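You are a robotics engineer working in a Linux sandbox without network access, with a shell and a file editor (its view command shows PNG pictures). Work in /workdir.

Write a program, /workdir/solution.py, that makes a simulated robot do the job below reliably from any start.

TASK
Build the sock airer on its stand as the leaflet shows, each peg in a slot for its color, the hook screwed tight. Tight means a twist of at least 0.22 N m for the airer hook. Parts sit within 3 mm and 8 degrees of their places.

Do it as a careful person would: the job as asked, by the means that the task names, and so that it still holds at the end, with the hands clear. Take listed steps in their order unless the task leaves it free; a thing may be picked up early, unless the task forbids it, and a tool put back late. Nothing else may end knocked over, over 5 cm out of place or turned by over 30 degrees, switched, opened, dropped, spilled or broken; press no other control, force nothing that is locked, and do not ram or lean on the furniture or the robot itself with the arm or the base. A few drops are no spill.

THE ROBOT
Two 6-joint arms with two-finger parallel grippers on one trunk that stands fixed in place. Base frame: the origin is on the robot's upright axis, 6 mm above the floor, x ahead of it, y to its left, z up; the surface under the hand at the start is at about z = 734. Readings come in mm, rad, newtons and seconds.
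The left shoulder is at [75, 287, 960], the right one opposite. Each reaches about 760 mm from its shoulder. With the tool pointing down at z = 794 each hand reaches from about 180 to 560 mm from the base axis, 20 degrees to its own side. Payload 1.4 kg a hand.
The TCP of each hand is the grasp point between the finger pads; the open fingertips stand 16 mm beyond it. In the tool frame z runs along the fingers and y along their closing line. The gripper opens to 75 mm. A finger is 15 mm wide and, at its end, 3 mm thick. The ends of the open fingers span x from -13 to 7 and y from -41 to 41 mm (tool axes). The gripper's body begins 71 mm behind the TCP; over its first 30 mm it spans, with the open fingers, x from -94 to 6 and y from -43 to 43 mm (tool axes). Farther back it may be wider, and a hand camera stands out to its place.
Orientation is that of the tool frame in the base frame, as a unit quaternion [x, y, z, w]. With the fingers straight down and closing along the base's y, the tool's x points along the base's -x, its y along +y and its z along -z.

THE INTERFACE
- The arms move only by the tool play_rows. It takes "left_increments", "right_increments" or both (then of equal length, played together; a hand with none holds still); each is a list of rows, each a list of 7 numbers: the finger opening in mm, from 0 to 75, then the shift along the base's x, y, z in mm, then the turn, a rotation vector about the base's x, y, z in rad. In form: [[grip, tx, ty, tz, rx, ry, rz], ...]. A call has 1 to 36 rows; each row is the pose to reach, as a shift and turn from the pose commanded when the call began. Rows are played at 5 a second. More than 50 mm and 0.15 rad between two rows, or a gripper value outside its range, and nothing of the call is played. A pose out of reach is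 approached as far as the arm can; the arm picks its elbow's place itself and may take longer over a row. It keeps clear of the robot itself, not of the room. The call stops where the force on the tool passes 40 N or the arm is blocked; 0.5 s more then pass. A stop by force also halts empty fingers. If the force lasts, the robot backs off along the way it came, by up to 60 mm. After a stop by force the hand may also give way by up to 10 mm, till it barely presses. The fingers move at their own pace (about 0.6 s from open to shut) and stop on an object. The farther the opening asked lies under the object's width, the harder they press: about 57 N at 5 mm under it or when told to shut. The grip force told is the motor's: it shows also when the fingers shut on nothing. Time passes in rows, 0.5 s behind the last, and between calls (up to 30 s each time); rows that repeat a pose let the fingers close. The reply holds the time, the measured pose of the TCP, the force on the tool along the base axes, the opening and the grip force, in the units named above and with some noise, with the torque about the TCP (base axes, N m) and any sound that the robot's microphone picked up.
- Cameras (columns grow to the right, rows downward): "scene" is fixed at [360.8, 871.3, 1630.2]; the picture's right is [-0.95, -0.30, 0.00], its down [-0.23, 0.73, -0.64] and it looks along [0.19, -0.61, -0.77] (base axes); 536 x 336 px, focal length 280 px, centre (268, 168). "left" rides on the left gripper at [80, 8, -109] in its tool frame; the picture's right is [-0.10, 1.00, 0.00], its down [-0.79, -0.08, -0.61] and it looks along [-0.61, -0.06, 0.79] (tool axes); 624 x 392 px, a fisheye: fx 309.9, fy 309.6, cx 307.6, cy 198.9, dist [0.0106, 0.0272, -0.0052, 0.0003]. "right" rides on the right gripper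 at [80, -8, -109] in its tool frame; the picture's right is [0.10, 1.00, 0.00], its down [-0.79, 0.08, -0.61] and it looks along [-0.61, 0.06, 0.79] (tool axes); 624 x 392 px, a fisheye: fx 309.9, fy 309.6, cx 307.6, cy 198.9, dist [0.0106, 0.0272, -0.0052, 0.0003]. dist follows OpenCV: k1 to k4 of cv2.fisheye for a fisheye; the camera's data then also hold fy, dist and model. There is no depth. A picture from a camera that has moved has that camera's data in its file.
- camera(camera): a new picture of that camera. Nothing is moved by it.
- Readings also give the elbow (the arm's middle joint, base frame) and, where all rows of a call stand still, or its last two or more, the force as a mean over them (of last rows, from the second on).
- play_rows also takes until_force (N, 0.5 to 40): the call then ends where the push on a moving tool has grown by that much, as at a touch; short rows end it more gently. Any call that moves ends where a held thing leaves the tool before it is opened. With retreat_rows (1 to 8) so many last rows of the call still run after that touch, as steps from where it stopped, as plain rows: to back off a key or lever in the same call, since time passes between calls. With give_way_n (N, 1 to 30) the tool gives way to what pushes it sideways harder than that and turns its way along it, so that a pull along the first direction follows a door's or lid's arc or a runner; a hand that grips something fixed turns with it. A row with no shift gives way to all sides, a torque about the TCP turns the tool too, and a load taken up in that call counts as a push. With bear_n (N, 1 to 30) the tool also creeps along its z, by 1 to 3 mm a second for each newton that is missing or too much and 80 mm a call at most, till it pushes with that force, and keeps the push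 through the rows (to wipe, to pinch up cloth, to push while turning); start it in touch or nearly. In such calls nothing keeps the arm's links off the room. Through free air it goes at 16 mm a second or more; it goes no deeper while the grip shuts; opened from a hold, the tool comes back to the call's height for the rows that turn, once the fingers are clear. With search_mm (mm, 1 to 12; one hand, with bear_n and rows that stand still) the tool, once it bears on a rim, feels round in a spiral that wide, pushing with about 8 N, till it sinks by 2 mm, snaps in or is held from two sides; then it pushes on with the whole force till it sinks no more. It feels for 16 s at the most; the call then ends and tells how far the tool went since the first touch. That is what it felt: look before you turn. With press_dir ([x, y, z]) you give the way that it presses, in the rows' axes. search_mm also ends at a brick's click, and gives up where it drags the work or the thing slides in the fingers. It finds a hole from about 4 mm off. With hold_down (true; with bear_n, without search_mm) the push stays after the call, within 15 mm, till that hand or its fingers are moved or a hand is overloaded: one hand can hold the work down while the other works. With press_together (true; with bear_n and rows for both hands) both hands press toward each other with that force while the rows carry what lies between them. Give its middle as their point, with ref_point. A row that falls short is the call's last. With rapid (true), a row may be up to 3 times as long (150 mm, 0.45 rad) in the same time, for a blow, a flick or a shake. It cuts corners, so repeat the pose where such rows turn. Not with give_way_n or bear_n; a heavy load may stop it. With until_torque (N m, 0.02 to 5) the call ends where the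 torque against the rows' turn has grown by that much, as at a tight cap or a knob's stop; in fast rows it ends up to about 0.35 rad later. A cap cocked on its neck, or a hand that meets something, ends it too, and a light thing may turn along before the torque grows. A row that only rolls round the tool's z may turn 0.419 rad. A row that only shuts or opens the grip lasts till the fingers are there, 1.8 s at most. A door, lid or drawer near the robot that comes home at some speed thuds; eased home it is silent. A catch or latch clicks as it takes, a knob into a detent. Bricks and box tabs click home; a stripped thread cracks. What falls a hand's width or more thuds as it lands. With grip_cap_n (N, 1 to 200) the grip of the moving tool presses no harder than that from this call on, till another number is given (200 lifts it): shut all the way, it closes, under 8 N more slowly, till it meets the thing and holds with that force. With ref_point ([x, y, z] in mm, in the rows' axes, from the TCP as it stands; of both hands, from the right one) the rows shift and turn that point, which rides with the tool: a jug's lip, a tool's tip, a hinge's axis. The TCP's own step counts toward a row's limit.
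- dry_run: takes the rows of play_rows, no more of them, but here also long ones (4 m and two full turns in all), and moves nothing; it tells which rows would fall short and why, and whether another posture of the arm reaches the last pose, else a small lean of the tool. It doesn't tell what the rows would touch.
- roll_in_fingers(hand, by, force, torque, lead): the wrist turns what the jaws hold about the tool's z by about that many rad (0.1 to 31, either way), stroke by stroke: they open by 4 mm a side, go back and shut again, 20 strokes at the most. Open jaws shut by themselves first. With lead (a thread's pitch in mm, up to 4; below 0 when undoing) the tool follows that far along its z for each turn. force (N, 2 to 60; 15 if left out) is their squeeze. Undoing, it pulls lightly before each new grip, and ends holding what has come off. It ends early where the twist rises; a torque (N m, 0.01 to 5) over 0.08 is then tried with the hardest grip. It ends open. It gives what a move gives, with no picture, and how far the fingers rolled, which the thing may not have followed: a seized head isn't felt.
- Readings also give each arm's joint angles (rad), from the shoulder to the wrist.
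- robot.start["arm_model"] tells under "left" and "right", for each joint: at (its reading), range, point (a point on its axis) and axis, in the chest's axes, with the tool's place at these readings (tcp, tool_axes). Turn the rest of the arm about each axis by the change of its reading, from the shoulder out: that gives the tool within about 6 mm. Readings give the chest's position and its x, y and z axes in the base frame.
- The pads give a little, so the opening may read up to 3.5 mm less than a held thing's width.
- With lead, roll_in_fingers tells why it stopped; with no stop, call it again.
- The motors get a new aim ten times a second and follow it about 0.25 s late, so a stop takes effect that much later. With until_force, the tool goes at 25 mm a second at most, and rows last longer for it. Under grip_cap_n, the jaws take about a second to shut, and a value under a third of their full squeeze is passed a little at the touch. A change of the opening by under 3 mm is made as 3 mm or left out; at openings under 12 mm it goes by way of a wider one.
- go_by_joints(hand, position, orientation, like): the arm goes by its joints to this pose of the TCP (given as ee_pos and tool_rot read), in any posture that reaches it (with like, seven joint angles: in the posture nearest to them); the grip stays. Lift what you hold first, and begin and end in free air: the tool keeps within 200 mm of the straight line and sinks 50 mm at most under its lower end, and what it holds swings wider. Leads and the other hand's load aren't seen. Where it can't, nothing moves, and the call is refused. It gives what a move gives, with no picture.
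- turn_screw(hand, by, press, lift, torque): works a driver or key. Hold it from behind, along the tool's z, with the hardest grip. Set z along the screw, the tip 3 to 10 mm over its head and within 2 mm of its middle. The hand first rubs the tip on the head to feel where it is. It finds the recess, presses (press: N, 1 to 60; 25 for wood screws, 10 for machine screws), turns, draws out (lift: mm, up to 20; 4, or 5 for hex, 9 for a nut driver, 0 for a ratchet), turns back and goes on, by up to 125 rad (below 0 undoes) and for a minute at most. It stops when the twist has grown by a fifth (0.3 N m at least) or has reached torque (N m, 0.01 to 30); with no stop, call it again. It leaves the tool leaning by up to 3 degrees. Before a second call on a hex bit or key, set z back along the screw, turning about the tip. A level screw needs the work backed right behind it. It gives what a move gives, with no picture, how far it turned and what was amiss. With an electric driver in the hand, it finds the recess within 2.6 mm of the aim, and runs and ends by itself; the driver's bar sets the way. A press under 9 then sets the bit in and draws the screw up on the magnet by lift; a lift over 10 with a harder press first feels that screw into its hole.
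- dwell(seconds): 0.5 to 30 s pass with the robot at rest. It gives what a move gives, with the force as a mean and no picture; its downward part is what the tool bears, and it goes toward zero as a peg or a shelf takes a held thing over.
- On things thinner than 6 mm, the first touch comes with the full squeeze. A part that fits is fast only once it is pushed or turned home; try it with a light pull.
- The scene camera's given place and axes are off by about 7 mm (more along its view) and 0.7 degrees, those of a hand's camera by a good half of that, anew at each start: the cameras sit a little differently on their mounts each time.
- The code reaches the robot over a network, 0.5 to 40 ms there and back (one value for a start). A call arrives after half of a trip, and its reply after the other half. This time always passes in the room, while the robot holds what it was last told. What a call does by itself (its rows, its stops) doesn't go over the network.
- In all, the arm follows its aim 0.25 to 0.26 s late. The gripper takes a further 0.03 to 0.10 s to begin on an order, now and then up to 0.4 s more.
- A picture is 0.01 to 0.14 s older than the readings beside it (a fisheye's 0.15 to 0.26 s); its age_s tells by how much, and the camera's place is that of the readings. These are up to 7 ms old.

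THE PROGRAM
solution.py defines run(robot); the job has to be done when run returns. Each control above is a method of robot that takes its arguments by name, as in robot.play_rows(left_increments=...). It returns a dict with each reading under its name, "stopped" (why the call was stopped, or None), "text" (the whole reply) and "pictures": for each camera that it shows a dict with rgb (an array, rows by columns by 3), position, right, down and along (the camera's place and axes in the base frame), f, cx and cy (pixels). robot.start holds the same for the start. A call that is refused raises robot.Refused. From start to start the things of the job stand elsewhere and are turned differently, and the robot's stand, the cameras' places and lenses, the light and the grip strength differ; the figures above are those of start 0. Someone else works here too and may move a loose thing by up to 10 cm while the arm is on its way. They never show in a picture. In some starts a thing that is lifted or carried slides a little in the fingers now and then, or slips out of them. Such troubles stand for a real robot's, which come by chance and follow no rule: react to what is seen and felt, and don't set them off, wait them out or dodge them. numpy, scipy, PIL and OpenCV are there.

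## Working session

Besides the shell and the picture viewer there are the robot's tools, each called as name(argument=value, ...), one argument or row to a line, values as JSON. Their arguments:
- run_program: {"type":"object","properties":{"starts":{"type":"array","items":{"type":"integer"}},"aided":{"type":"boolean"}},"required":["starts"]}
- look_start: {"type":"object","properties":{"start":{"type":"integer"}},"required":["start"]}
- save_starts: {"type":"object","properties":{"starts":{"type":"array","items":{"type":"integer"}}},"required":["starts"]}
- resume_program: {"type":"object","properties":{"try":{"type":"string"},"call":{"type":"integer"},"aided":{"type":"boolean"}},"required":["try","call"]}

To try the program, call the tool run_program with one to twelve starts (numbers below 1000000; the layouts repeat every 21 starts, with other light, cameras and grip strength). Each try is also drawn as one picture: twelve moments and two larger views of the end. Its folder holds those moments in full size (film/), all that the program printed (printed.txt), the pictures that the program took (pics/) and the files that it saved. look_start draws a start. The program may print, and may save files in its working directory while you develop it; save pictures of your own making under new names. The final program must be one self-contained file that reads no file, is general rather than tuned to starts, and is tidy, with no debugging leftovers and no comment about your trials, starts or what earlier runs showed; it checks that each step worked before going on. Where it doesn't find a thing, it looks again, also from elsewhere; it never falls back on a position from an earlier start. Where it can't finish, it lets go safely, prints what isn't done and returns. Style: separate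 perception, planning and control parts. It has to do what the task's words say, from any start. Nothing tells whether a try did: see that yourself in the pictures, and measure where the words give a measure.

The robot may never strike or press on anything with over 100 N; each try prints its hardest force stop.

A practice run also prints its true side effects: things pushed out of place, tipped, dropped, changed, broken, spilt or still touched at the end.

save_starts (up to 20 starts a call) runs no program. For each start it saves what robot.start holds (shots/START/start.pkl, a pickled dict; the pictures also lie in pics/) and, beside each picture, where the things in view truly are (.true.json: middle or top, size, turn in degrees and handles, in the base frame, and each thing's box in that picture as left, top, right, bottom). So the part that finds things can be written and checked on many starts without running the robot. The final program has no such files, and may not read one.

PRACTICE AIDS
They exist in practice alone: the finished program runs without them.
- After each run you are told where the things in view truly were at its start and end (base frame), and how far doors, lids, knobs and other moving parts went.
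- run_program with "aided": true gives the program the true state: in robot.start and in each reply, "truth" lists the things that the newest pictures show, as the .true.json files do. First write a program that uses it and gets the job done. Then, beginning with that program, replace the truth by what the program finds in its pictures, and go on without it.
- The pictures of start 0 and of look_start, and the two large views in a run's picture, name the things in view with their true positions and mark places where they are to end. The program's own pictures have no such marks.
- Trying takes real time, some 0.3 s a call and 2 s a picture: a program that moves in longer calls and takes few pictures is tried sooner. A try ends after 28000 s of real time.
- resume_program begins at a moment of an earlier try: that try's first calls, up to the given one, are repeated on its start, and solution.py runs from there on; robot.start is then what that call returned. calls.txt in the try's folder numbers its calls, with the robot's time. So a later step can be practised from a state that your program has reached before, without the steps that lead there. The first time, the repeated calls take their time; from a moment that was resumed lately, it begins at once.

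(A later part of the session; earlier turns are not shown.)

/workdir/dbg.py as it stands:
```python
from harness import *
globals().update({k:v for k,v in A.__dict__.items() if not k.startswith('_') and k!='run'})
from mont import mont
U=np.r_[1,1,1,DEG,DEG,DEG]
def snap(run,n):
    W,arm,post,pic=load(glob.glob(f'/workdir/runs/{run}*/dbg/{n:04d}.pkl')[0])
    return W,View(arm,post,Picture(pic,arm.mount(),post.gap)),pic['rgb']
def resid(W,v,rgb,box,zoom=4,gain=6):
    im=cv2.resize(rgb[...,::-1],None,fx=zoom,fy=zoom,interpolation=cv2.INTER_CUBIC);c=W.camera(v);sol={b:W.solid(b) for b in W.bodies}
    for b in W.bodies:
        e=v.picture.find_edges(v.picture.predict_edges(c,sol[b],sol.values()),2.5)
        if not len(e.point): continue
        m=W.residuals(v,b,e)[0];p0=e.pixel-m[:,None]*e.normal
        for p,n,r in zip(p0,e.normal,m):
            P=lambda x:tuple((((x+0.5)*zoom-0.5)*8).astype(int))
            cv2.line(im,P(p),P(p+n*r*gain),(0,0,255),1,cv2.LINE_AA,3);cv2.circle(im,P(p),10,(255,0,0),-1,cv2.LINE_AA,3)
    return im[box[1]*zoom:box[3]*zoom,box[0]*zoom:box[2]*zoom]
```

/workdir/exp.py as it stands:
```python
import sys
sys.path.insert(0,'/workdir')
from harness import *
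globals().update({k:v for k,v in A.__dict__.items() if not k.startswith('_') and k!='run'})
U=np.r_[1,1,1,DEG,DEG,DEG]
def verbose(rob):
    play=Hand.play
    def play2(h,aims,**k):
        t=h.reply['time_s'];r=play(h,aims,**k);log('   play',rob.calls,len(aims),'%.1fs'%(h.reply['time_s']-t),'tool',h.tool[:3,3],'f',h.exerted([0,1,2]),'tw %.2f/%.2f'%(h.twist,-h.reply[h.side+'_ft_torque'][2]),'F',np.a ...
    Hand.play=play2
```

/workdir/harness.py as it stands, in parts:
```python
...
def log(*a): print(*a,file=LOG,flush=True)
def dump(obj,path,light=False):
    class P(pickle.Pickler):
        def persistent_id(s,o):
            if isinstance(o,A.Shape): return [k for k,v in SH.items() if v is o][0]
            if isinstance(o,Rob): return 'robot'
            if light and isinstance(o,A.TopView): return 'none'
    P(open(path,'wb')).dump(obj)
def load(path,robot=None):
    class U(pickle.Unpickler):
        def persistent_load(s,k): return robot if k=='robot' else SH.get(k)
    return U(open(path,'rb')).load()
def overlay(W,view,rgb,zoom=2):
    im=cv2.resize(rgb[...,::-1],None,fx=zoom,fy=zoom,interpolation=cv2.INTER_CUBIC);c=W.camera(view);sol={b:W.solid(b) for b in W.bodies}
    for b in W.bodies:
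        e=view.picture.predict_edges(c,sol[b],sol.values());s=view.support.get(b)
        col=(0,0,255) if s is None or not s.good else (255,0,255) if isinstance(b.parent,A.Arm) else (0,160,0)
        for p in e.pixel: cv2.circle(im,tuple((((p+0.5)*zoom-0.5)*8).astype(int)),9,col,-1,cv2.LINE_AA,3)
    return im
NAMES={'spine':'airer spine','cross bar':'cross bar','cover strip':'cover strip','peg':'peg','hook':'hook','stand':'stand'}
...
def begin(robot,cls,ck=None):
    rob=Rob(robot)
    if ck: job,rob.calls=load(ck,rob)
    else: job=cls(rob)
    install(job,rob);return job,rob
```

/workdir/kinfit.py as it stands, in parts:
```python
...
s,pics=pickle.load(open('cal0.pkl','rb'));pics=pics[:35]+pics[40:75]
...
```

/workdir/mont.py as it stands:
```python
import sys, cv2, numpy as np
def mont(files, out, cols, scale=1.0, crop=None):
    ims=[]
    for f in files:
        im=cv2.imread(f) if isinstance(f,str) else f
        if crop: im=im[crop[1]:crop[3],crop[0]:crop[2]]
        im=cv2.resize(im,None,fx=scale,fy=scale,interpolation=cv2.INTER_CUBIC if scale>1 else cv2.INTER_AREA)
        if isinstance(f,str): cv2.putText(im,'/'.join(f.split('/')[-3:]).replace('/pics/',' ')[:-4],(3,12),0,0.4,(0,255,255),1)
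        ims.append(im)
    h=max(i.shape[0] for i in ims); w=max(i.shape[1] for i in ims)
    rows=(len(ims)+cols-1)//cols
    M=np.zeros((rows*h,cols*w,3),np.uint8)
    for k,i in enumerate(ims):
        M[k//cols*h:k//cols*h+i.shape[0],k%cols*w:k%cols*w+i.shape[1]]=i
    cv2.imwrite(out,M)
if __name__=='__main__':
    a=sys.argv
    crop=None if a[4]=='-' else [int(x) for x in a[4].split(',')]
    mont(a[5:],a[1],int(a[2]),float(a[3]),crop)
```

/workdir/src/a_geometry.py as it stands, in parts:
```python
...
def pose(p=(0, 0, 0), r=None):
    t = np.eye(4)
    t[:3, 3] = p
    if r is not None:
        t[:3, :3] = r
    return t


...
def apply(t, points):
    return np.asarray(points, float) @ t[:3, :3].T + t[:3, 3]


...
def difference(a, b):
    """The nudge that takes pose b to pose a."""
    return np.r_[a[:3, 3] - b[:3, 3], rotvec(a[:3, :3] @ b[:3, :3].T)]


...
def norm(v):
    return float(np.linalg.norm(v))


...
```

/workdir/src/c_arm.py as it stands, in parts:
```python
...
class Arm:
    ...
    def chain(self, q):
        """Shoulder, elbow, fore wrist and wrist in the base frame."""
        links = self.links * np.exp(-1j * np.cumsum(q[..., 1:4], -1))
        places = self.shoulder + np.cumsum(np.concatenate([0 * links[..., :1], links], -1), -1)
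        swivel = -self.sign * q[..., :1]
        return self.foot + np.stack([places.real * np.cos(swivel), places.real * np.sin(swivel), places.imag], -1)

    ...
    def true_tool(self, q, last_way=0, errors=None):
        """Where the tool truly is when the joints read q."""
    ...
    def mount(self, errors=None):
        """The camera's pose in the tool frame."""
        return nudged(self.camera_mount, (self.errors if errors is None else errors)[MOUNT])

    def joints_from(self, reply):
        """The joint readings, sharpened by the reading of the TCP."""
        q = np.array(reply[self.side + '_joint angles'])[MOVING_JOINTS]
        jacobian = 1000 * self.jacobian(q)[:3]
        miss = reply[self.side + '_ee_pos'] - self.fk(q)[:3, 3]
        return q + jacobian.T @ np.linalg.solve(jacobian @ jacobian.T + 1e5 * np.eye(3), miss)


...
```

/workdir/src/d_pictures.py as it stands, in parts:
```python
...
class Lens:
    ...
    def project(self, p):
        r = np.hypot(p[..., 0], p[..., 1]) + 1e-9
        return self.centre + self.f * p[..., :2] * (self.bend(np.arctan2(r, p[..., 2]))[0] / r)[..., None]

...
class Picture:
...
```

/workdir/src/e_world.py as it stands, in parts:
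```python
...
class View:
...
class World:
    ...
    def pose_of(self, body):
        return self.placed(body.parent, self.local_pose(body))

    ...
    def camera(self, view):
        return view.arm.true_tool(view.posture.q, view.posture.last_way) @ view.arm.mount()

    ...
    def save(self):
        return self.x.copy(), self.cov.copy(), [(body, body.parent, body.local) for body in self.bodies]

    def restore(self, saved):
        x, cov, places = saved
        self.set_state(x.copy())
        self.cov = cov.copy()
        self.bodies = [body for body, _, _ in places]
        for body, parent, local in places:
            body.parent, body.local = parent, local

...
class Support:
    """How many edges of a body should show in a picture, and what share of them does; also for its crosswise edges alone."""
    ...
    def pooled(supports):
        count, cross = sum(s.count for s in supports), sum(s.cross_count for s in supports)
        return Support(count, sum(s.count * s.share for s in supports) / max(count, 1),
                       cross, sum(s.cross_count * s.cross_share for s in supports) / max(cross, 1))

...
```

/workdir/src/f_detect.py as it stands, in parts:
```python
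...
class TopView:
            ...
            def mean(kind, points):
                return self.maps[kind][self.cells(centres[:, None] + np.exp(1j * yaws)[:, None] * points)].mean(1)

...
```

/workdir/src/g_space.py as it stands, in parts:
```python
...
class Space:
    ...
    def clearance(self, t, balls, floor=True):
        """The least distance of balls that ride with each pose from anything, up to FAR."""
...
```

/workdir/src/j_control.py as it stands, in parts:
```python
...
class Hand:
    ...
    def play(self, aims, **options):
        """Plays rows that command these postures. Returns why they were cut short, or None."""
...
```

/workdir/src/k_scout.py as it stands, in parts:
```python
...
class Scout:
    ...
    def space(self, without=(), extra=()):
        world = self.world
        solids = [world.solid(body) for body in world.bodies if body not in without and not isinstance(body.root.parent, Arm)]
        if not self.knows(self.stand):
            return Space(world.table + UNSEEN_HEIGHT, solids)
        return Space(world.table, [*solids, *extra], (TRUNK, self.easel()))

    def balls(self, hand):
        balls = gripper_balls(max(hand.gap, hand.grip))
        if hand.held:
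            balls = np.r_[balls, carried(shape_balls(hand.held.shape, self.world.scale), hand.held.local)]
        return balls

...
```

View /workdir/runs/019_start1/film/11_134s.png

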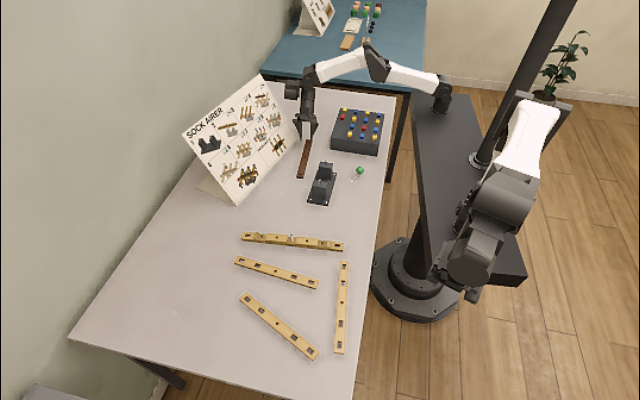

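```bash
cd /workdir && cat > t21.py <<'E'
from dbg import *
np.set_printoptions(precision=2)
for f in sorted(glob.glob('runs/019*/dbg/*.pkl')+glob.glob('runs/018*/dbg/*.pkl')):
    W,arm,post,pic=load(f)
    d=np.array(pic['position'])-(arm.fk(post.q)@arm.camera_mount)[:3,3]
    if norm(d)>0.4: print(f[5:],d,pic.get('age_s'))
E
python t21.py
```

```text
018_start1/dbg/0058.pkl [-0.33  0.24 -0.05] 0.229
018_start1/dbg/0072.pkl [ 0.27 -0.41 -0.13] 0.201
018_start1/dbg/0098.pkl [-0.45  0.12 -0.22] 0.164
018_start1/dbg/0100.pkl [-0.4  -0.17 -0.24] 0.176
018_start1/dbg/0109.pkl [-0.42 -0.19 -0.27] 0.168
019_start1/dbg/0052.pkl [-0.37 -0.25 -0.03] 0.166
019_start1/dbg/0060.pkl [-0.34 -0.43  0.12] 0.167
019_start1/dbg/0062.pkl [ 0.45 -0.08 -0.17] 0.163
019_start1/dbg/0068.pkl [0.4  0.25 0.04] 0.182
019_start1/dbg/0074.pkl [-0.07 -0.25 -0.41] 0.229
```

```bash
cd /workdir && cp solution.py sol_dev1.py && cat > solution.py <<'E'
import sys
sys.path.insert(0,'/workdir')
from exp import *
def run(robot):
    np.set_printoptions(precision=2)
    W,arm,post,pic=load('/workdir/runs/019_start1/dbg/0074.pkl')
    print(robot.start['right_ee_pos'],robot.start['right_joint angles'])
    for k in range(3):
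        r=robot.camera(camera='right');p=r['pictures']['right'];print(p['position'],p['age_s'])
        cv2.imwrite('p%d.png'%k,p['rgb'][...,::-1])
        r=robot.dwell(seconds=0.5);print(r['right_ee_pos'],r['right_joint angles'],r['right_ft_force'])
    for d in ([0,0,30],[0,0,60],[-40,0,60]):
        r=robot.play_rows(right_increments=[[40,*(np.array(d)*s),0,0,0] for s in (0.3,0.6,1,1,1)]);print(r['right_ee_pos'],r['right_joint angles'],r['right_ft_force'])
        p=robot.camera(camera='right')['pictures']['right'];pickle.dump((r,p),open('r%d.pkl'%sum(d),'wb'))
E
```

```text
(no output)
```

resume_program(
  try="019_start1",
  call=73,
)

```text
start 1: the program ran to its end; ended at 141 s after 12 calls; force stops 0; side effects: none; picture: runs/020_start1/film.png
truly, at the start (base frame, mm): airer spine middle [566.0, 324.0, 755.0], turned -1.0 degrees; cross bar middle [481.0, 219.0, 737.0], turned 11.0 degrees; cross bar middle [559.0, 590.0, 737.0], turned -30.0 degrees; cross bar middle [596.0, 436.0, 737.0], turned 168.0 degrees; cover strip middle [585.0, -79.0, 736.0], turned 89.0 degrees; red hanging peg middle [451.0, -277.0, 774.0], turned -96.0 degrees; red hanging peg middle [359.0, -213.0, 774.0], turned -96.0 degrees; yellow hanging peg middle [316.0, -155.0, 774.0], turned -96.0 degrees; yellow hanging peg middle [304.0, -260.0, 774.0], turned -96.0 degrees; yellow hanging peg middle [347.0, -319.0, 774.0], turned -96.0 degrees; yellow hanging peg middle [414.0, -166.0, 774.0], turned -96.0 degrees; yellow hanging peg middle [402.0, -271.0, 774.0], turned -96.0 degrees; yellow hanging peg middle [445.0, -330.0, 774.0], turned -96.0 degrees; blue hanging peg middle [310.0, -207.0, 774.0], turned -96.0 degrees; blue hanging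 peg middle [298.0, -313.0, 774.0], turned -96.0 degrees; blue hanging peg middle [365.0, -160.0, 774.0], turned -96.0 degrees
truly, at the end (base frame, mm): airer spine middle [566.0, 324.0, 755.0], turned -1.0 degrees; cross bar middle [391.0, 510.0, 737.0], turned 91.0 degrees; cross bar middle [559.0, 590.0, 737.0], turned -30.0 degrees; cross bar middle [596.0, 436.0, 737.0], turned 168.0 degrees; cover strip middle [585.0, -79.0, 736.0], turned 89.0 degrees; red hanging peg middle [451.0, -277.0, 774.0], turned -96.0 degrees; red hanging peg middle [359.0, -213.0, 774.0], turned -96.0 degrees; yellow hanging peg middle [316.0, -155.0, 774.0], turned -96.0 degrees; yellow hanging peg middle [304.0, -260.0, 774.0], turned -96.0 degrees; yellow hanging peg middle [347.0, -319.0, 774.0], turned -96.0 degrees; yellow hanging peg middle [414.0, -166.0, 774.0], turned -96.0 degrees; yellow hanging peg middle [402.0, -271.0, 774.0], turned -96.0 degrees; yellow hanging peg middle [445.0, -330.0, 774.0], turned -96.0 degrees; blue hanging peg middle [310.0, -207.0, 774.0], turned -96.0 degrees; blue hanging peg middle [298.0, -313.0, 774.0], turned -96.0 degrees; blue hanging peg middle [365.0, -160.0, 774.0], turned -96.0 degrees
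[579.6, -158.9, 775.2] [0.12, 1.368, 0.0, 0.483, 1.234, 0.846, -1.333]
[ 581.8 -291.1  803.1] 0.209
[578.9, -159.3, 773.9] [0.119, 1.37, 0.0, 0.487, 1.234, 0.848, -1.333] [1.8, -0.2, -0.8]
[ 581.1 -291.5  801.9] 0.205
[578.9, -159.3, 773.9] [0.119, 1.37, 0.0, 0.487, 1.234, 0.848, -1.333] [1.2, 1.2, -0.1]
[ 581.1 -291.5  801.9] 0.225
[578.9, -159.3, 773.9] [0.119, 1.37, 0.0, 0.487, 1.234, 0.848, -1.333] [1.2, 0.7, -0.6]
[579.2, -158.6, 803.0] [0.12, 1.377, 0.0, 0.356, 1.354, 0.848, -1.335] [-0.1, -0.3, -0.6]
[579.2, -158.6, 803.0] [0.12, 1.377, 0.0, 0.356, 1.354, 0.848, -1.335] [0.5, -0.3, -0.2]
[540.5, -160.2, 863.9] [0.126, 0.979, 0.0, 0.897, 1.204, 0.846, -1.33] [1.3, 0.1, 0.1]
```

```bash
cd /workdir && cat > t21.py <<'E'
from dbg import *
np.set_printoptions(precision=2)
def fit(W,v):
    arm=v.arm;c0=W.camera(v)
    W.cov[W.blocks[arm],W.blocks[arm]]+=np.diag(np.r_[np.zeros(36),[8]*3,[2*DEG]*3]**2)
    W.fit(v,reaches=(40,30,20,12,7,3.5,2))
    print('moved',difference(W.camera(v),c0)/U,{b.name:round(s.share,2) for b,s in v.support.items()})
for k in range(3):
    W,arm,post,pic=load('runs/019_start1/dbg/0074.pkl')
    if k: post.q=np.array([0.119, 1.37, 0.487, 1.234, 0.848, -1.333])
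    pic['rgb']=cv2.imread('runs/020_start1/p%d.png'%k)[...,::-1].copy()
    fit(W,View(arm,post,Picture(pic,arm.mount(),post.gap)))
for k in (30,60,20):
    W,arm,post,pic=load('runs/019_start1/dbg/0074.pkl')
    r,pic=pickle.load(open('runs/020_start1/r%d.pkl'%k,'rb'));post.q=arm.joints_from(r);print(post.q)
    fit(W,View(arm,post,Picture(pic,arm.mount(),post.gap)))
E
python t21.py
```

```text
moved [11.05 -5.74 -7.22 -0.59  1.02 -0.28] {'rack': 0.52, 'peg': 0.56, 'stand': 0.95, 'cover strip': 0.87, 'spine': 1.0, 'cross bar': 0.82}
moved [ 9.9  -5.3  -8.77 -0.52  1.03 -0.24] {'rack': 0.59, 'peg': 0.64, 'stand': 1.0, 'cover strip': 0.9, 'spine': 1.0, 'cross bar': 0.54}
moved [ 9.95 -5.33 -8.77 -0.52  1.04 -0.23] {'rack': 0.59, 'peg': 0.67, 'stand': 1.0, 'cover strip': 0.9, 'spine': 1.0, 'cross bar': 0.58}
[ 0.12  1.38  0.36  1.35  0.85 -1.33]
moved [11.93 -5.71 -9.52 -0.46  0.82 -0.4 ] {'rack': 0.55, 'peg': 0.53, 'stand': 1.0, 'cover strip': 0.79, 'spine': 1.0, 'cross bar': 0.8}
[ 0.12  1.38  0.36  1.35  0.85 -1.33]
moved [12.03 -5.8  -9.53 -0.46  0.83 -0.39] {'rack': 0.55, 'peg': 0.53, 'stand': 0.98, 'cover strip': 0.79, 'spine': 1.0, 'cross bar': 0.8}
[ 0.13  0.98  0.9   1.2   0.85 -1.33]
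moved [ 2.42  0.43 -3.14 -0.49  0.13  0.29] {'rack': 0.77, 'peg': 0.81, 'stand': 0.93, 'cover strip': 0.89, 'spine': 0.88, 'cross bar': 0.79, 'hook': 0.85}
```

```bash
cd /workdir && cat >> t21.py <<'E'
ims=[]
for k in (30,20):
    W,arm,post,pic=load('runs/019_start1/dbg/0074.pkl')
    r,pic=pickle.load(open('runs/020_start1/r%d.pkl'%k,'rb'));post.q=arm.joints_from(r);v=View(arm,post,Picture(pic,arm.mount(),post.gap))
    fit(W,v);ims.append(overlay(W,v,pic['rgb'])[:620,:]);print(arm.chain(post.q),W.camera(v)[:3,3])
mont(ims,'v/a.jpg',1)
E
python t21.py | tail -10
```

```text
moved [11.93 -5.71 -9.52 -0.46  0.82 -0.4 ] {'rack': 0.55, 'peg': 0.53, 'stand': 1.0, 'cover strip': 0.79, 'spine': 1.0, 'cross bar': 0.8}
[[  79.88 -297.79  960.  ]
 [ 337.07 -266.61 1010.8 ]
 [ 586.78 -236.34 1030.28]
 [ 590.7  -235.87  956.36]] [ 606.35 -278.4   821.51]
moved [ 2.42  0.43 -3.14 -0.49  0.13  0.29] {'rack': 0.77, 'peg': 0.81, 'stand': 0.93, 'cover strip': 0.89, 'spine': 0.88, 'cross bar': 0.79, 'hook': 0.85}
[[  79.87 -297.68  960.  ]
 [ 297.2  -270.09 1107.33]
 [ 546.95 -238.38 1090.93]
 [ 551.44 -237.81 1017.04]] [ 558.05 -274.84  888.12]
```

View /workdir/v/a.jpg

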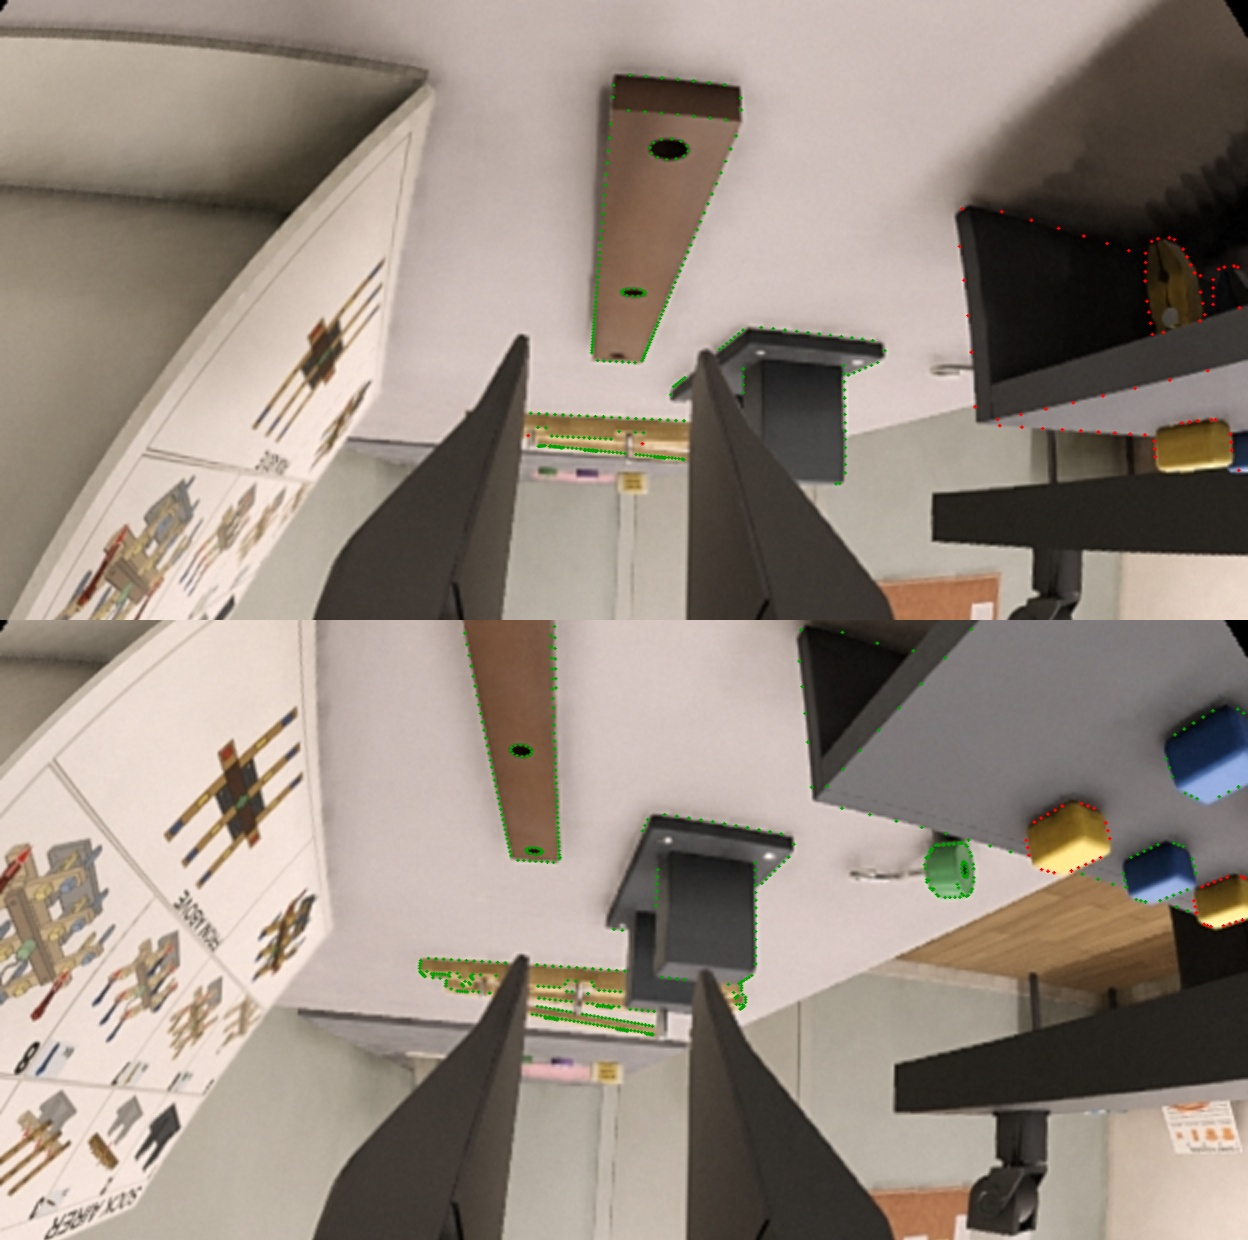

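```bash
cd /workdir && cat > t22.py <<'E'
from lay import *
for k in range(21):
    x,cov,bs=pickle.load(open(f'/workdir/v/w{k}.pkl','rb'));s=np.sqrt(np.diag(cov))
    print('%2d'%k,'L',x[0:6]/U,x[6:12]/DEG,'R',x[42:48]/U,x[48:54]/DEG)
print(s[0:6]/U,s[6:12]/DEG)
E
python t22.py | sed 's/  */ /g'; sed -n 1,60p kinfit3.py | cut -c1-200
```

```text
 0 L [-9.6 10.5 3.6 -0.1 -1. -0.1] [ 0.2 0.6 -1. 0.8 -0.2 -0.2] R [ 1. 7.5 -6.5 -0. -0.2 -0.1] [-0.4 1.3 -4.9 6.9 -1.5 -3.8]
 1 L [ 5. 3.8 -4.5 -0.1 -1. 0.1] [ 0.1 0.6 -0.7 1.9 1.7 -1.3] R [-7.7 8.3 5.9 0.1 -0.4 0.2] [ 0. -1.4 0.9 -5.1 -0.3 -2.2]
 2 L [ 0.7 -2.9 -5.5 0.2 -0.8 0.4] [ 0.3 -0.5 4. -0.3 -2.3 -0.2] R [-5.1 -4.2 1.6 0.3 -1. 0.2] [-0.2 0.3 1.9 0.4 1.7 3.1]
 3 L [10.1 1.4 -4.8 -0.1 -1. -0.3] [-0.5 0.2 0.2 1.6 0.5 -1.3] R [-1.7 3.9 0.5 0.3 -1.2 0.4] [ 0.5 0.6 -0.4 -3.3 1.2 -2.7]
 4 L [-4.5 2.3 -2.9 -0. -0.4 -0.1] [0.4 0.4 0.8 2.6 0.4 0.4] R [-4.8 -2.3 -4.8 0.2 -0.9 -0.1] [-0.1 2.1 -1.5 4.8 0. 1.9]
 5 L [-3.6 13.9 -1.2 0. -1. 0.1] [-0.4 -0. 1.7 -2. 0.3 0.2] R [ 2.8 17.6 -1.4 0.1 -0.9 0.3] [ 0.3 0.7 0.7 -1.4 -0.1 -4.5]
 6 L [ 6.5 -7.9 -3.5 -0.1 -1. -0.3] [ 0.8 0.4 0. -4.2 0.2 -0.7] R [-10.5 -5. -1.5 0.2 -0.8 -0.1] [-1.3 0.1 -2.1 -4.5 0.3 0.1]
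 7 L [-8.9 5.2 6.5 -0.1 -0.7 -0.2] [ 0.3 -0.9 8. -4.5 0.5 3.8] R [ 5.1 0.2 -7.6 0.2 -0.8 -0. ] [-0.1 0.8 -2.3 1.9 1. 0. ]
 8 L [-2.9 3.6 5.9 0.1 -1.1 -0.3] [ 0.4 -0.9 7. -5. 2.5 3.5] R [ 1.8 7. -4. -0.1 -0.1 -0.1] [-0.3 -0.2 1.3 -0.4 -0.9 -1.2]
 9 L [ 4.8 2.8 -6.1 -0.3 -0.4 0.1] [ 0.2 0.8 -8. 5.1 -0.1 0.9] R [-4.4 -0.3 -3.1 -0. -0.9 0.2] [-0.1 0.9 1. 1.9 0.8 0.6]
10 L [-4.6 3.8 5.9 0.1 -0.6 -0.7] [-0.1 -0.5 1.3 -4.7 -2.5 -0.7] R [ 0.4 -3.2 -4.8 0. -0.9 -0.3] [-0.9 1.3 -4.2 1.4 -0.1 -1.4]
11 L [-0.1 -0.1 -3. -0. -0.8 -0.5] [ 0.4 0.1 0. 0.1 3.1 -1.2] R [-6.8 2.1 1.7 0. -0.6 -0.1] [-0.5 0.1 -1.2 -1.5 -1.3 2. ]
12 L [ 7. 1.3 -4. -0.3 -0.7 -0.1] [ 0.1 1.1 -3.2 5.1 1.3 -1.6] R [-3. 1.2 2.3 -0.3 -0.4 0.1] [ 0.3 0.1 -1.3 0.5 0.6 1.3]
13 L [-1.7 4.7 3.9 0. -0.4 -0.3] [-0.4 -0.7 4.9 -1.9 0.6 0.9] R [ 0.8 5.8 -0. 0.1 -1. 0.2] [ 0.5 0.1 -2.5 -1.3 1.2 -0.2]
14 L [ 0.4 5.6 0.2 -0.1 -1.2 0.1] [ 0.4 0.1 1.8 -2.3 -0.2 1.3] R [ 0.4 2.5 -5. 0.1 -0.5 -0.2] [-0.4 0.1 0. -0.5 -1. -0. ]
15 L [-2.1 2.9 -2.4 -0.1 -0.8 -0.2] [ 0.1 0. 1. -1.1 -0.5 0.3] R [-3.2 -1.1 -3.9 0.1 -0.6 -0.3] [-0.4 -0. -0.2 0.2 -0.9 2.7]
16 L [-2.3 9.3 3.5 -0.2 -0.7 -0.7] [ 0.6 -0.5 4. -4.3 1.4 0.9] R [ 2. 12.5 -10.9 0.3 -1.3 -0.2] [-0.6 1.8 -4.6 3.2 1.1 -0.3]
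17 L [ 6.2 6.4 -12. 0.1 -0.3 0.2] [-0.6 0.6 -2.6 4.7 0.2 -0.4] R [-5.3 2.3 8.4 -0. -0.9 -0.2] [-0.2 0.1 -1.1 -4. -3.1 -0.1]
18 L [-2.7 4.5 -3.9 0. -0.9 -0.1] [ 0.5 0.1 2. 0. -0.5 2. ] R [-0.6 1.5 -3.7 -0.2 -0.9 0. ] [-0.1 0.4 -0.4 2.1 1.5 -0.9]
19 L [-10.5 2.8 6.6 -0.1 -0.9 -0.9] [-0.3 -1.4 7.4 -6.3 0.5 -1.1] R [ 6. 2.8 -9.8 -0.2 -0.6 -0.1] [-0.1 1.4 -1.2 3.4 -0. -1. ]
20 L [-1.9 7.2 -7.4 -0.1 -1.1 0.3] [-0.7 0.5 -0.9 1.6 -1.1 -0.6] R [ 1.1 5.8 -3.2 -0. -2. 0.1] [ 0.5 1.4 -0. -0.5 -1. -3.3]
[2. 2.8 6.3 0.1 0.1 0.8] [0.9 0.4 1.3 0.8 0.1 0.3]
exec(open('kinfit.py').read().split("    def model(x,k,use)")[0]+"    DATA[h]=(A,I,M,Q,TA,D)" if not globals().setdefault('DATA',{}) else '')
np.set_printoptions(precision=1)
for h,(A,I,M,Q,TA,D) in DATA.items():
    m=pose([-2.9,5.86,-2.0],rot(np.array([-.37,.3,.19])*DEG)) if h=='right' else pose([.6,1.1,-.1])
    for k,i in enumerate(I):
        if h=='left' and k%3: continue
        T=cams[i]@inv(M@m);R=read[i]@inv(M);d=difference(T,R)
        q,e=A.ik(T[:3,3],T[:3,:3],Q[k])
        print(R[:3,3].round(),d[:3],d[3:]/DEG,'q',(Q[k]/DEG).round().astype(int),'dq',(q-Q[k])/DEG,D[k].astype(int)[[0,4,5]],per[i][0])
```

```bash
cd /workdir && cat > solution.py <<'E'
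import sys
sys.path.insert(0,'/workdir')
from exp import *
def run(robot):
    J,rob=begin(robot,Builder,'/workdir/runs/019_start1/ck_survey.pkl');W=J.world
    rng=np.random.default_rng(1);data=[]
    for side in ('right','left'):
        h=J.hands[W.arms[side]];arm=h.arm;n=0;mount=arm.mount()
        while n<45:
            q=np.array([rng.uniform(-0.7,1.0),rng.uniform(0,1.5),rng.uniform(0.4,2.2),rng.uniform(-0.3,1.45),1.57+rng.uniform(-0.8,0.8),rng.uniform(-1.9,1.9)])
            if n%3==0: q[2]=rng.uniform(0.4,0.8)
            t=arm.true_tool(q);c=t@mount
            if t[2,3]<800 or t[2,3]>1050 or t[2,2]>-0.45 or J.space().clearance(t,J.balls(h))<45: continue
            pts=np.array([W.pose_of(b)[:3,3] for b in (J.rack,J.stand,J.spine,J.cover,*J.bars)]);p=apply(inv(c),pts);uv=h.lens.project(p)
            ok=(p[:,2]>0)&(np.linalg.norm(p,axis=1)<450)&(uv[:,0]>70)&(uv[:,0]<550)&(uv[:,1]>40)&(uv[:,1]<230)
            if ok.sum()<2 or not ok[:3].any(): continue
            try: J.go(h,q)
            except Trouble as e: log(e);continue
            h.play(np.array([h.aim]*2))
            pic=rob.camera(camera=side)['pictures'][side];data.append((side,W.postures[arm],h.reply[side+'_ee_pos'],h.reply[side+'_tool_rot'],pic,rob.truth));n+=1
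    pickle.dump(data,open('data.pkl','wb'))
E
```

```text
(no output)
```

resume_program(
  try="019_start1",
  call=45,
  aided=true,
)

```text
start 1: the program ran to its end; ended at 526 s after 271 calls; force stops 0; side effects: none; picture: runs/021_start1/film.png
truly, at the start (base frame, mm): airer spine middle [566.0, 324.0, 755.0], turned -1.0 degrees; cross bar middle [481.0, 219.0, 737.0], turned 11.0 degrees; cross bar middle [559.0, 590.0, 737.0], turned -30.0 degrees; cross bar middle [596.0, 436.0, 737.0], turned 168.0 degrees; cover strip middle [585.0, -79.0, 736.0], turned 89.0 degrees; red hanging peg middle [451.0, -277.0, 774.0], turned -96.0 degrees; red hanging peg middle [359.0, -213.0, 774.0], turned -96.0 degrees; yellow hanging peg middle [316.0, -155.0, 774.0], turned -96.0 degrees; yellow hanging peg middle [304.0, -260.0, 774.0], turned -96.0 degrees; yellow hanging peg middle [347.0, -319.0, 774.0], turned -96.0 degrees; yellow hanging peg middle [414.0, -166.0, 774.0], turned -96.0 degrees; yellow hanging peg middle [402.0, -271.0, 774.0], turned -96.0 degrees; yellow hanging peg middle [445.0, -330.0, 774.0], turned -96.0 degrees; blue hanging peg middle [310.0, -207.0, 774.0], turned -96.0 degrees; blue hanging peg middle [298.0, -313.0, 774.0], turned -96.0 degrees; blue hanging peg middle [365.0, -160.0, 774.0], turned -96.0 degrees
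truly, at the end (base frame, mm): airer spine middle [566.0, 324.0, 755.0], turned -1.0 degrees; cross bar middle [481.0, 219.0, 737.0], turned 11.0 degrees; cross bar middle [559.0, 590.0, 737.0], turned -30.0 degrees; cross bar middle [596.0, 436.0, 737.0], turned 168.0 degrees; cover strip middle [585.0, -79.0, 736.0], turned 89.0 degrees; red hanging peg middle [451.0, -277.0, 774.0], turned -96.0 degrees; red hanging peg middle [359.0, -213.0, 774.0], turned -96.0 degrees; yellow hanging peg middle [316.0, -155.0, 774.0], turned -96.0 degrees; yellow hanging peg middle [304.0, -260.0, 774.0], turned -96.0 degrees; yellow hanging peg middle [347.0, -319.0, 774.0], turned -96.0 degrees; yellow hanging peg middle [414.0, -166.0, 774.0], turned -96.0 degrees; yellow hanging peg middle [402.0, -271.0, 774.0], turned -96.0 degrees; yellow hanging peg middle [445.0, -330.0, 774.0], turned -96.0 degrees; blue hanging peg middle [310.0, -207.0, 774.0], turned -96.0 degrees; blue hanging peg middle [298.0, -313.0, 774.0], turned -96.0 degrees; blue hanging peg middle [365.0, -160.0, 774.0], turned -96.0 degrees
```

```bash
cd /workdir && cat > t23.py <<'E'
from dbg import *
J,_=load('runs/019_start1/ck_survey.pkl');W=J.world
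data=load('runs/021_start1/data.pkl')
# rigid frame offset from truth
T={}
for d in data:
    for t in (d[5].get('things',[]) if isinstance(d[5],dict) else d[5]):
        if 'centre' in t: T[tuple(t['centre'])]=t['name']
P=[];Q=[]
for b in W.bodies:
    c=apply(W.pose_of(b),W.scale*(b.shape.low+b.shape.high)/2)
    C=[np.array(k) for k,n in T.items() if NAMES.get(b.name,'?') in n]
    if C and b.name not in('hook','stand'):
        k=min(C,key=lambda k:norm(k-c))
        if norm(k-c)<30: P.append(c);Q.append(k)
P,Q=np.array(P),np.array(Q);R=Rotation.align_vectors(Q-Q.mean(0),P-P.mean(0))[0].as_matrix();G=pose(Q.mean(0)-R@P.mean(0),R)
print(difference(G,np.eye(4))/U,np.abs(apply(G,P)-Q).max(0))
out=[]
base=W.save()
for side,post,ee,rotq,pic,_ in data:
    arm=W.arms[side];W.restore(base);W.cov[:]=0
    v=View(arm,post,Picture(pic,arm.mount(),post.gap));c0=W.camera(v)
    W.cov[W.blocks[arm],W.blocks[arm]]=np.diag(np.r_[np.zeros(36),[12]*3,[2*DEG]*3]**2)
    W.fit(v,reaches=(30,20,12,7,3.5,2));s=Support.pooled(v.support.values());sg=np.sqrt(np.diag(W.cov))[W.blocks[arm]][36:]/U
    c=W.camera(v);ok=s.share>0.72 and sg[:3].max()<0.8
    if ok: out.append((side,post,G@c,arm.mount(),pose(ee,Rotation.from_quat(rotq).as_matrix()),arm.camera_mount))
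    if side=='right': print(side[0],post.q,'%.2f %.1f'%(s.share,sg[:3].max()),difference(c,c0)/U,'' if ok else 'x')
pickle.dump(([(s,p.q,p.last_way,*r) for s,p,*r in out]),open('v/id1.pkl','wb'));print(len(out))
E
python t23.py | sed 's/  */ /g'
```

```text
[-4.4 -2.8 -0.3 -0. 0. -1.7] [1.2 0.7 0.6]
r [0.9 1.3 0.5 0.9 1.2 1. ] 0.94 0.2 [13.6 -2. -8.1 -0.3 0.3 -0.6] 
r [0.5 0.7 1.2 0.9 1.3 0.1] 0.94 0.2 [ 0.9 0. -2.3 0. 0. 0.3] 
r [0.9 1.2 0.5 0.5 1.7 1.5] 0.89 0.2 [ 7.6 -0.1 -8.9 -0.3 0.1 -0.1] 
r [ 0.8 1.1 0.6 1.4 2.2 -0.2] 0.95 0.3 [ 4.5 -1.2 -4.5 -0.2 0.3 -0.1] 
r [ 0.2 1.3 0.6 0.8 1. -1. ] 0.83 0.3 [ 9.4 -7.6 -9.5 -0.3 0.7 -0.7] 
r [0.5 1. 0.4 1.4 1.3 0.9] 0.94 0.2 [13.9 -1.5 -6.8 -0.1 0.5 -0.3] 
r [ 0.9 1.2 0.7 0.6 1. -0.4] 0.94 0.2 [ 1. -0.4 -5.3 -0.4 -0.2 0.3] 
r [ 0.9 0.5 1.8 0. 1.5 -0.5] 0.91 0.2 [ 0.9 0.8 -2. -0.2 -0.1 0.4] 
r [0.4 1.1 0.7 1.2 1. 1.2] 0.95 0.1 [ 8.3 -2.8 -5.7 0. 0.3 -0.4] 
r [0.7 1.1 0.5 1.1 1.1 0.5] 0.93 0.2 [12.1 -1.9 -7.1 -0.2 0.4 -0.3] 
r [0.8 0.7 1.3 0.7 1.3 1.1] 0.94 0.1 [-0.5 1.2 -3.1 -0. -0.1 0.2] 
r [ 0.2 0.4 1.7 0.7 1.2 -0.2] 0.89 0.1 [ 0.8 0.4 -1.1 0.1 -0. 0.4] 
r [ 0.8 1. 0.6 1.4 1.3 -1.6] 0.95 0.1 [ 4.9 -0.1 -5. -0.3 0. 0.1] 
r [ 0.6 0.5 2.2 -0.2 1. 0.4] 0.92 0.2 [ 1.3 -0.4 -2.3 0. -0.3 -0. ] 
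r [ 0.5 0.6 1.1 1.1 1.8 -1.5] 0.81 0.3 [-0. 0.3 -1.6 -0.3 -0.1 0.1] 
r [ 1. 1.1 0.6 0.8 2. -0.9] 0.94 0.3 [ 0.6 1.3 -4.2 -0.5 0.2 0.3] 
r [0.7 0.8 1.3 0.5 1.5 1.6] 0.90 0.2 [-0.4 0.9 -4.3 -0.1 -0.3 0.1] 
r [ 0.7 0.4 1.9 0.2 1.5 -0.9] 0.88 0.1 [ 2.3 -1.1 -1. -0.2 -0.1 0.1] 
r [0. 1.2 0.6 1.3 0.8 1.9] 0.81 0.3 [12.4 -6.5 -9. 0.1 0.5 -0.8] 
r [ 0.3 0.2 2. 0.7 1. -1. ] 0.89 0.1 [ 1.8 1. -0.4 -0.1 -0.3 0.5] 
r [ 0.4 0.5 1.3 1. 1.9 -0.9] 0.80 0.2 [-0.5 2.3 -2. -0.1 -0.1 0.1] 
r [ 0.6 1. 0.8 1.3 1.9 -0.2] 0.95 0.2 [ 2.2 -0.8 -3.1 -0.1 0.3 -0.1] 
r [ 0.7 0.9 0.9 1.3 1.4 -0.2] 0.94 0.2 [ 0.7 0.3 -2.5 -0.2 -0.1 0.5] 
r [ 0.9 0.3 2.2 0.2 2.2 -1.7] 0.92 0.1 [ 0.8 1.4 -0. -0.1 -0.2 0.2] 
r [0.5 1.1 0.7 1.3 1.1 0.8] 0.93 0.1 [ 9. -2.7 -5.4 -0.1 0.3 -0.4] 
r [0.9 1.1 0.7 0.7 1.2 0.9] 0.93 0.2 [-1.8 1.4 -4.9 -0.3 -0.1 0.1] 
r [0.3 0. 2.1 0.5 1.2 0. ] 0.87 0.1 [ 0.7 -0.2 -0.8 0.1 -0.3 0.3] 
r [ 0.9 1.1 0.7 0.7 1.4 -1.3] 0.94 0.2 [ 3.4 0.3 -5.8 -0.4 0.3 0.2] 
r [0.8 1.2 0.5 1.2 1.3 0. ] 0.91 0.2 [ 9.2 -2.8 -6.4 -0.4 0.2 -0.5] 
r [0.2 0.5 1.4 1.2 1.4 0.2] 0.91 0.1 [ 0.8 0.1 -1. 0.1 0. 0.1] 
r [0.8 1. 0.7 1. 1.6 0.2] 0.94 0.2 [-0.9 0.5 -3.7 -0.2 0.2 0.2] 
r [ 0.4 0.7 1.3 1. 1. -0.2] 0.89 0.1 [ 1.6 -1.1 -2.1 -0.1 -0. 0.3] 
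r [ 0.2 1. 0.9 1. 0.9 -0.8] 0.88 0.2 [ 3.6 -1.9 -5.1 -0.2 0.3 0. ] 
r [0.3 1.1 0.7 1. 0.8 1.6] 0.92 0.2 [ 9.6 -1.4 -7.1 0. 0.4 -0.3] 
r [0.9 0.8 1.1 1. 1.9 1.4] 0.93 0.1 [ 0. 0.4 -4.1 -0.1 -0.3 0.3] 
r [ 0.4 0.1 1.9 0.7 1.5 -1.9] 0.87 0.2 [ 0.5 -0.4 0.2 -0.1 -0.4 -0.1] 
r [ 0.9 0.9 0.5 1.3 1.8 -1. ] 0.93 0.3 [ 5. 1.1 -5. -0.3 0.3 0.1] 
r [0.4 0.1 1.9 1.2 1.6 1.3] 0.91 0.2 [ 0.4 -0.4 -0.6 0.3 -0.4 0.1] 
r [0.3 0.8 1.3 0.8 1. 0.4] 0.76 0.3 [ 4.8 4.8 -7.7 0.2 -0.3 0.4] 
r [0.4 0.9 0.7 1.4 1.6 0.3] 0.95 0.2 [ 5.2 -0.8 -4.3 0.1 0.3 0.1] 
r [ 0.4 0.2 1.8 0.7 1.1 -0.2] 0.89 0.4 [ 1.7 -1.5 -1. 0. -0.2 0.1] 
r [ 0.7 0.5 1.5 0.8 1.2 -0.1] 0.92 0.3 [ 1. -0.4 -1.7 -0. -0.1 0.2] 
r [0.8 0.9 0.8 1.1 1.7 0.7] 0.94 0.2 [-0.9 0.3 -3.8 -0.1 0.1 0.3] 
r [0.4 0.6 1.4 1.1 1.7 1.6] 0.91 0.1 [ 0.6 0.2 -1.6 0.1 -0.2 0.1] 
r [ 0.5 0.4 1.8 0.6 1.9 -1.8] 0.89 0.1 [ 0.2 0.3 -0.7 -0.2 -0.3 0.1] 
87
```

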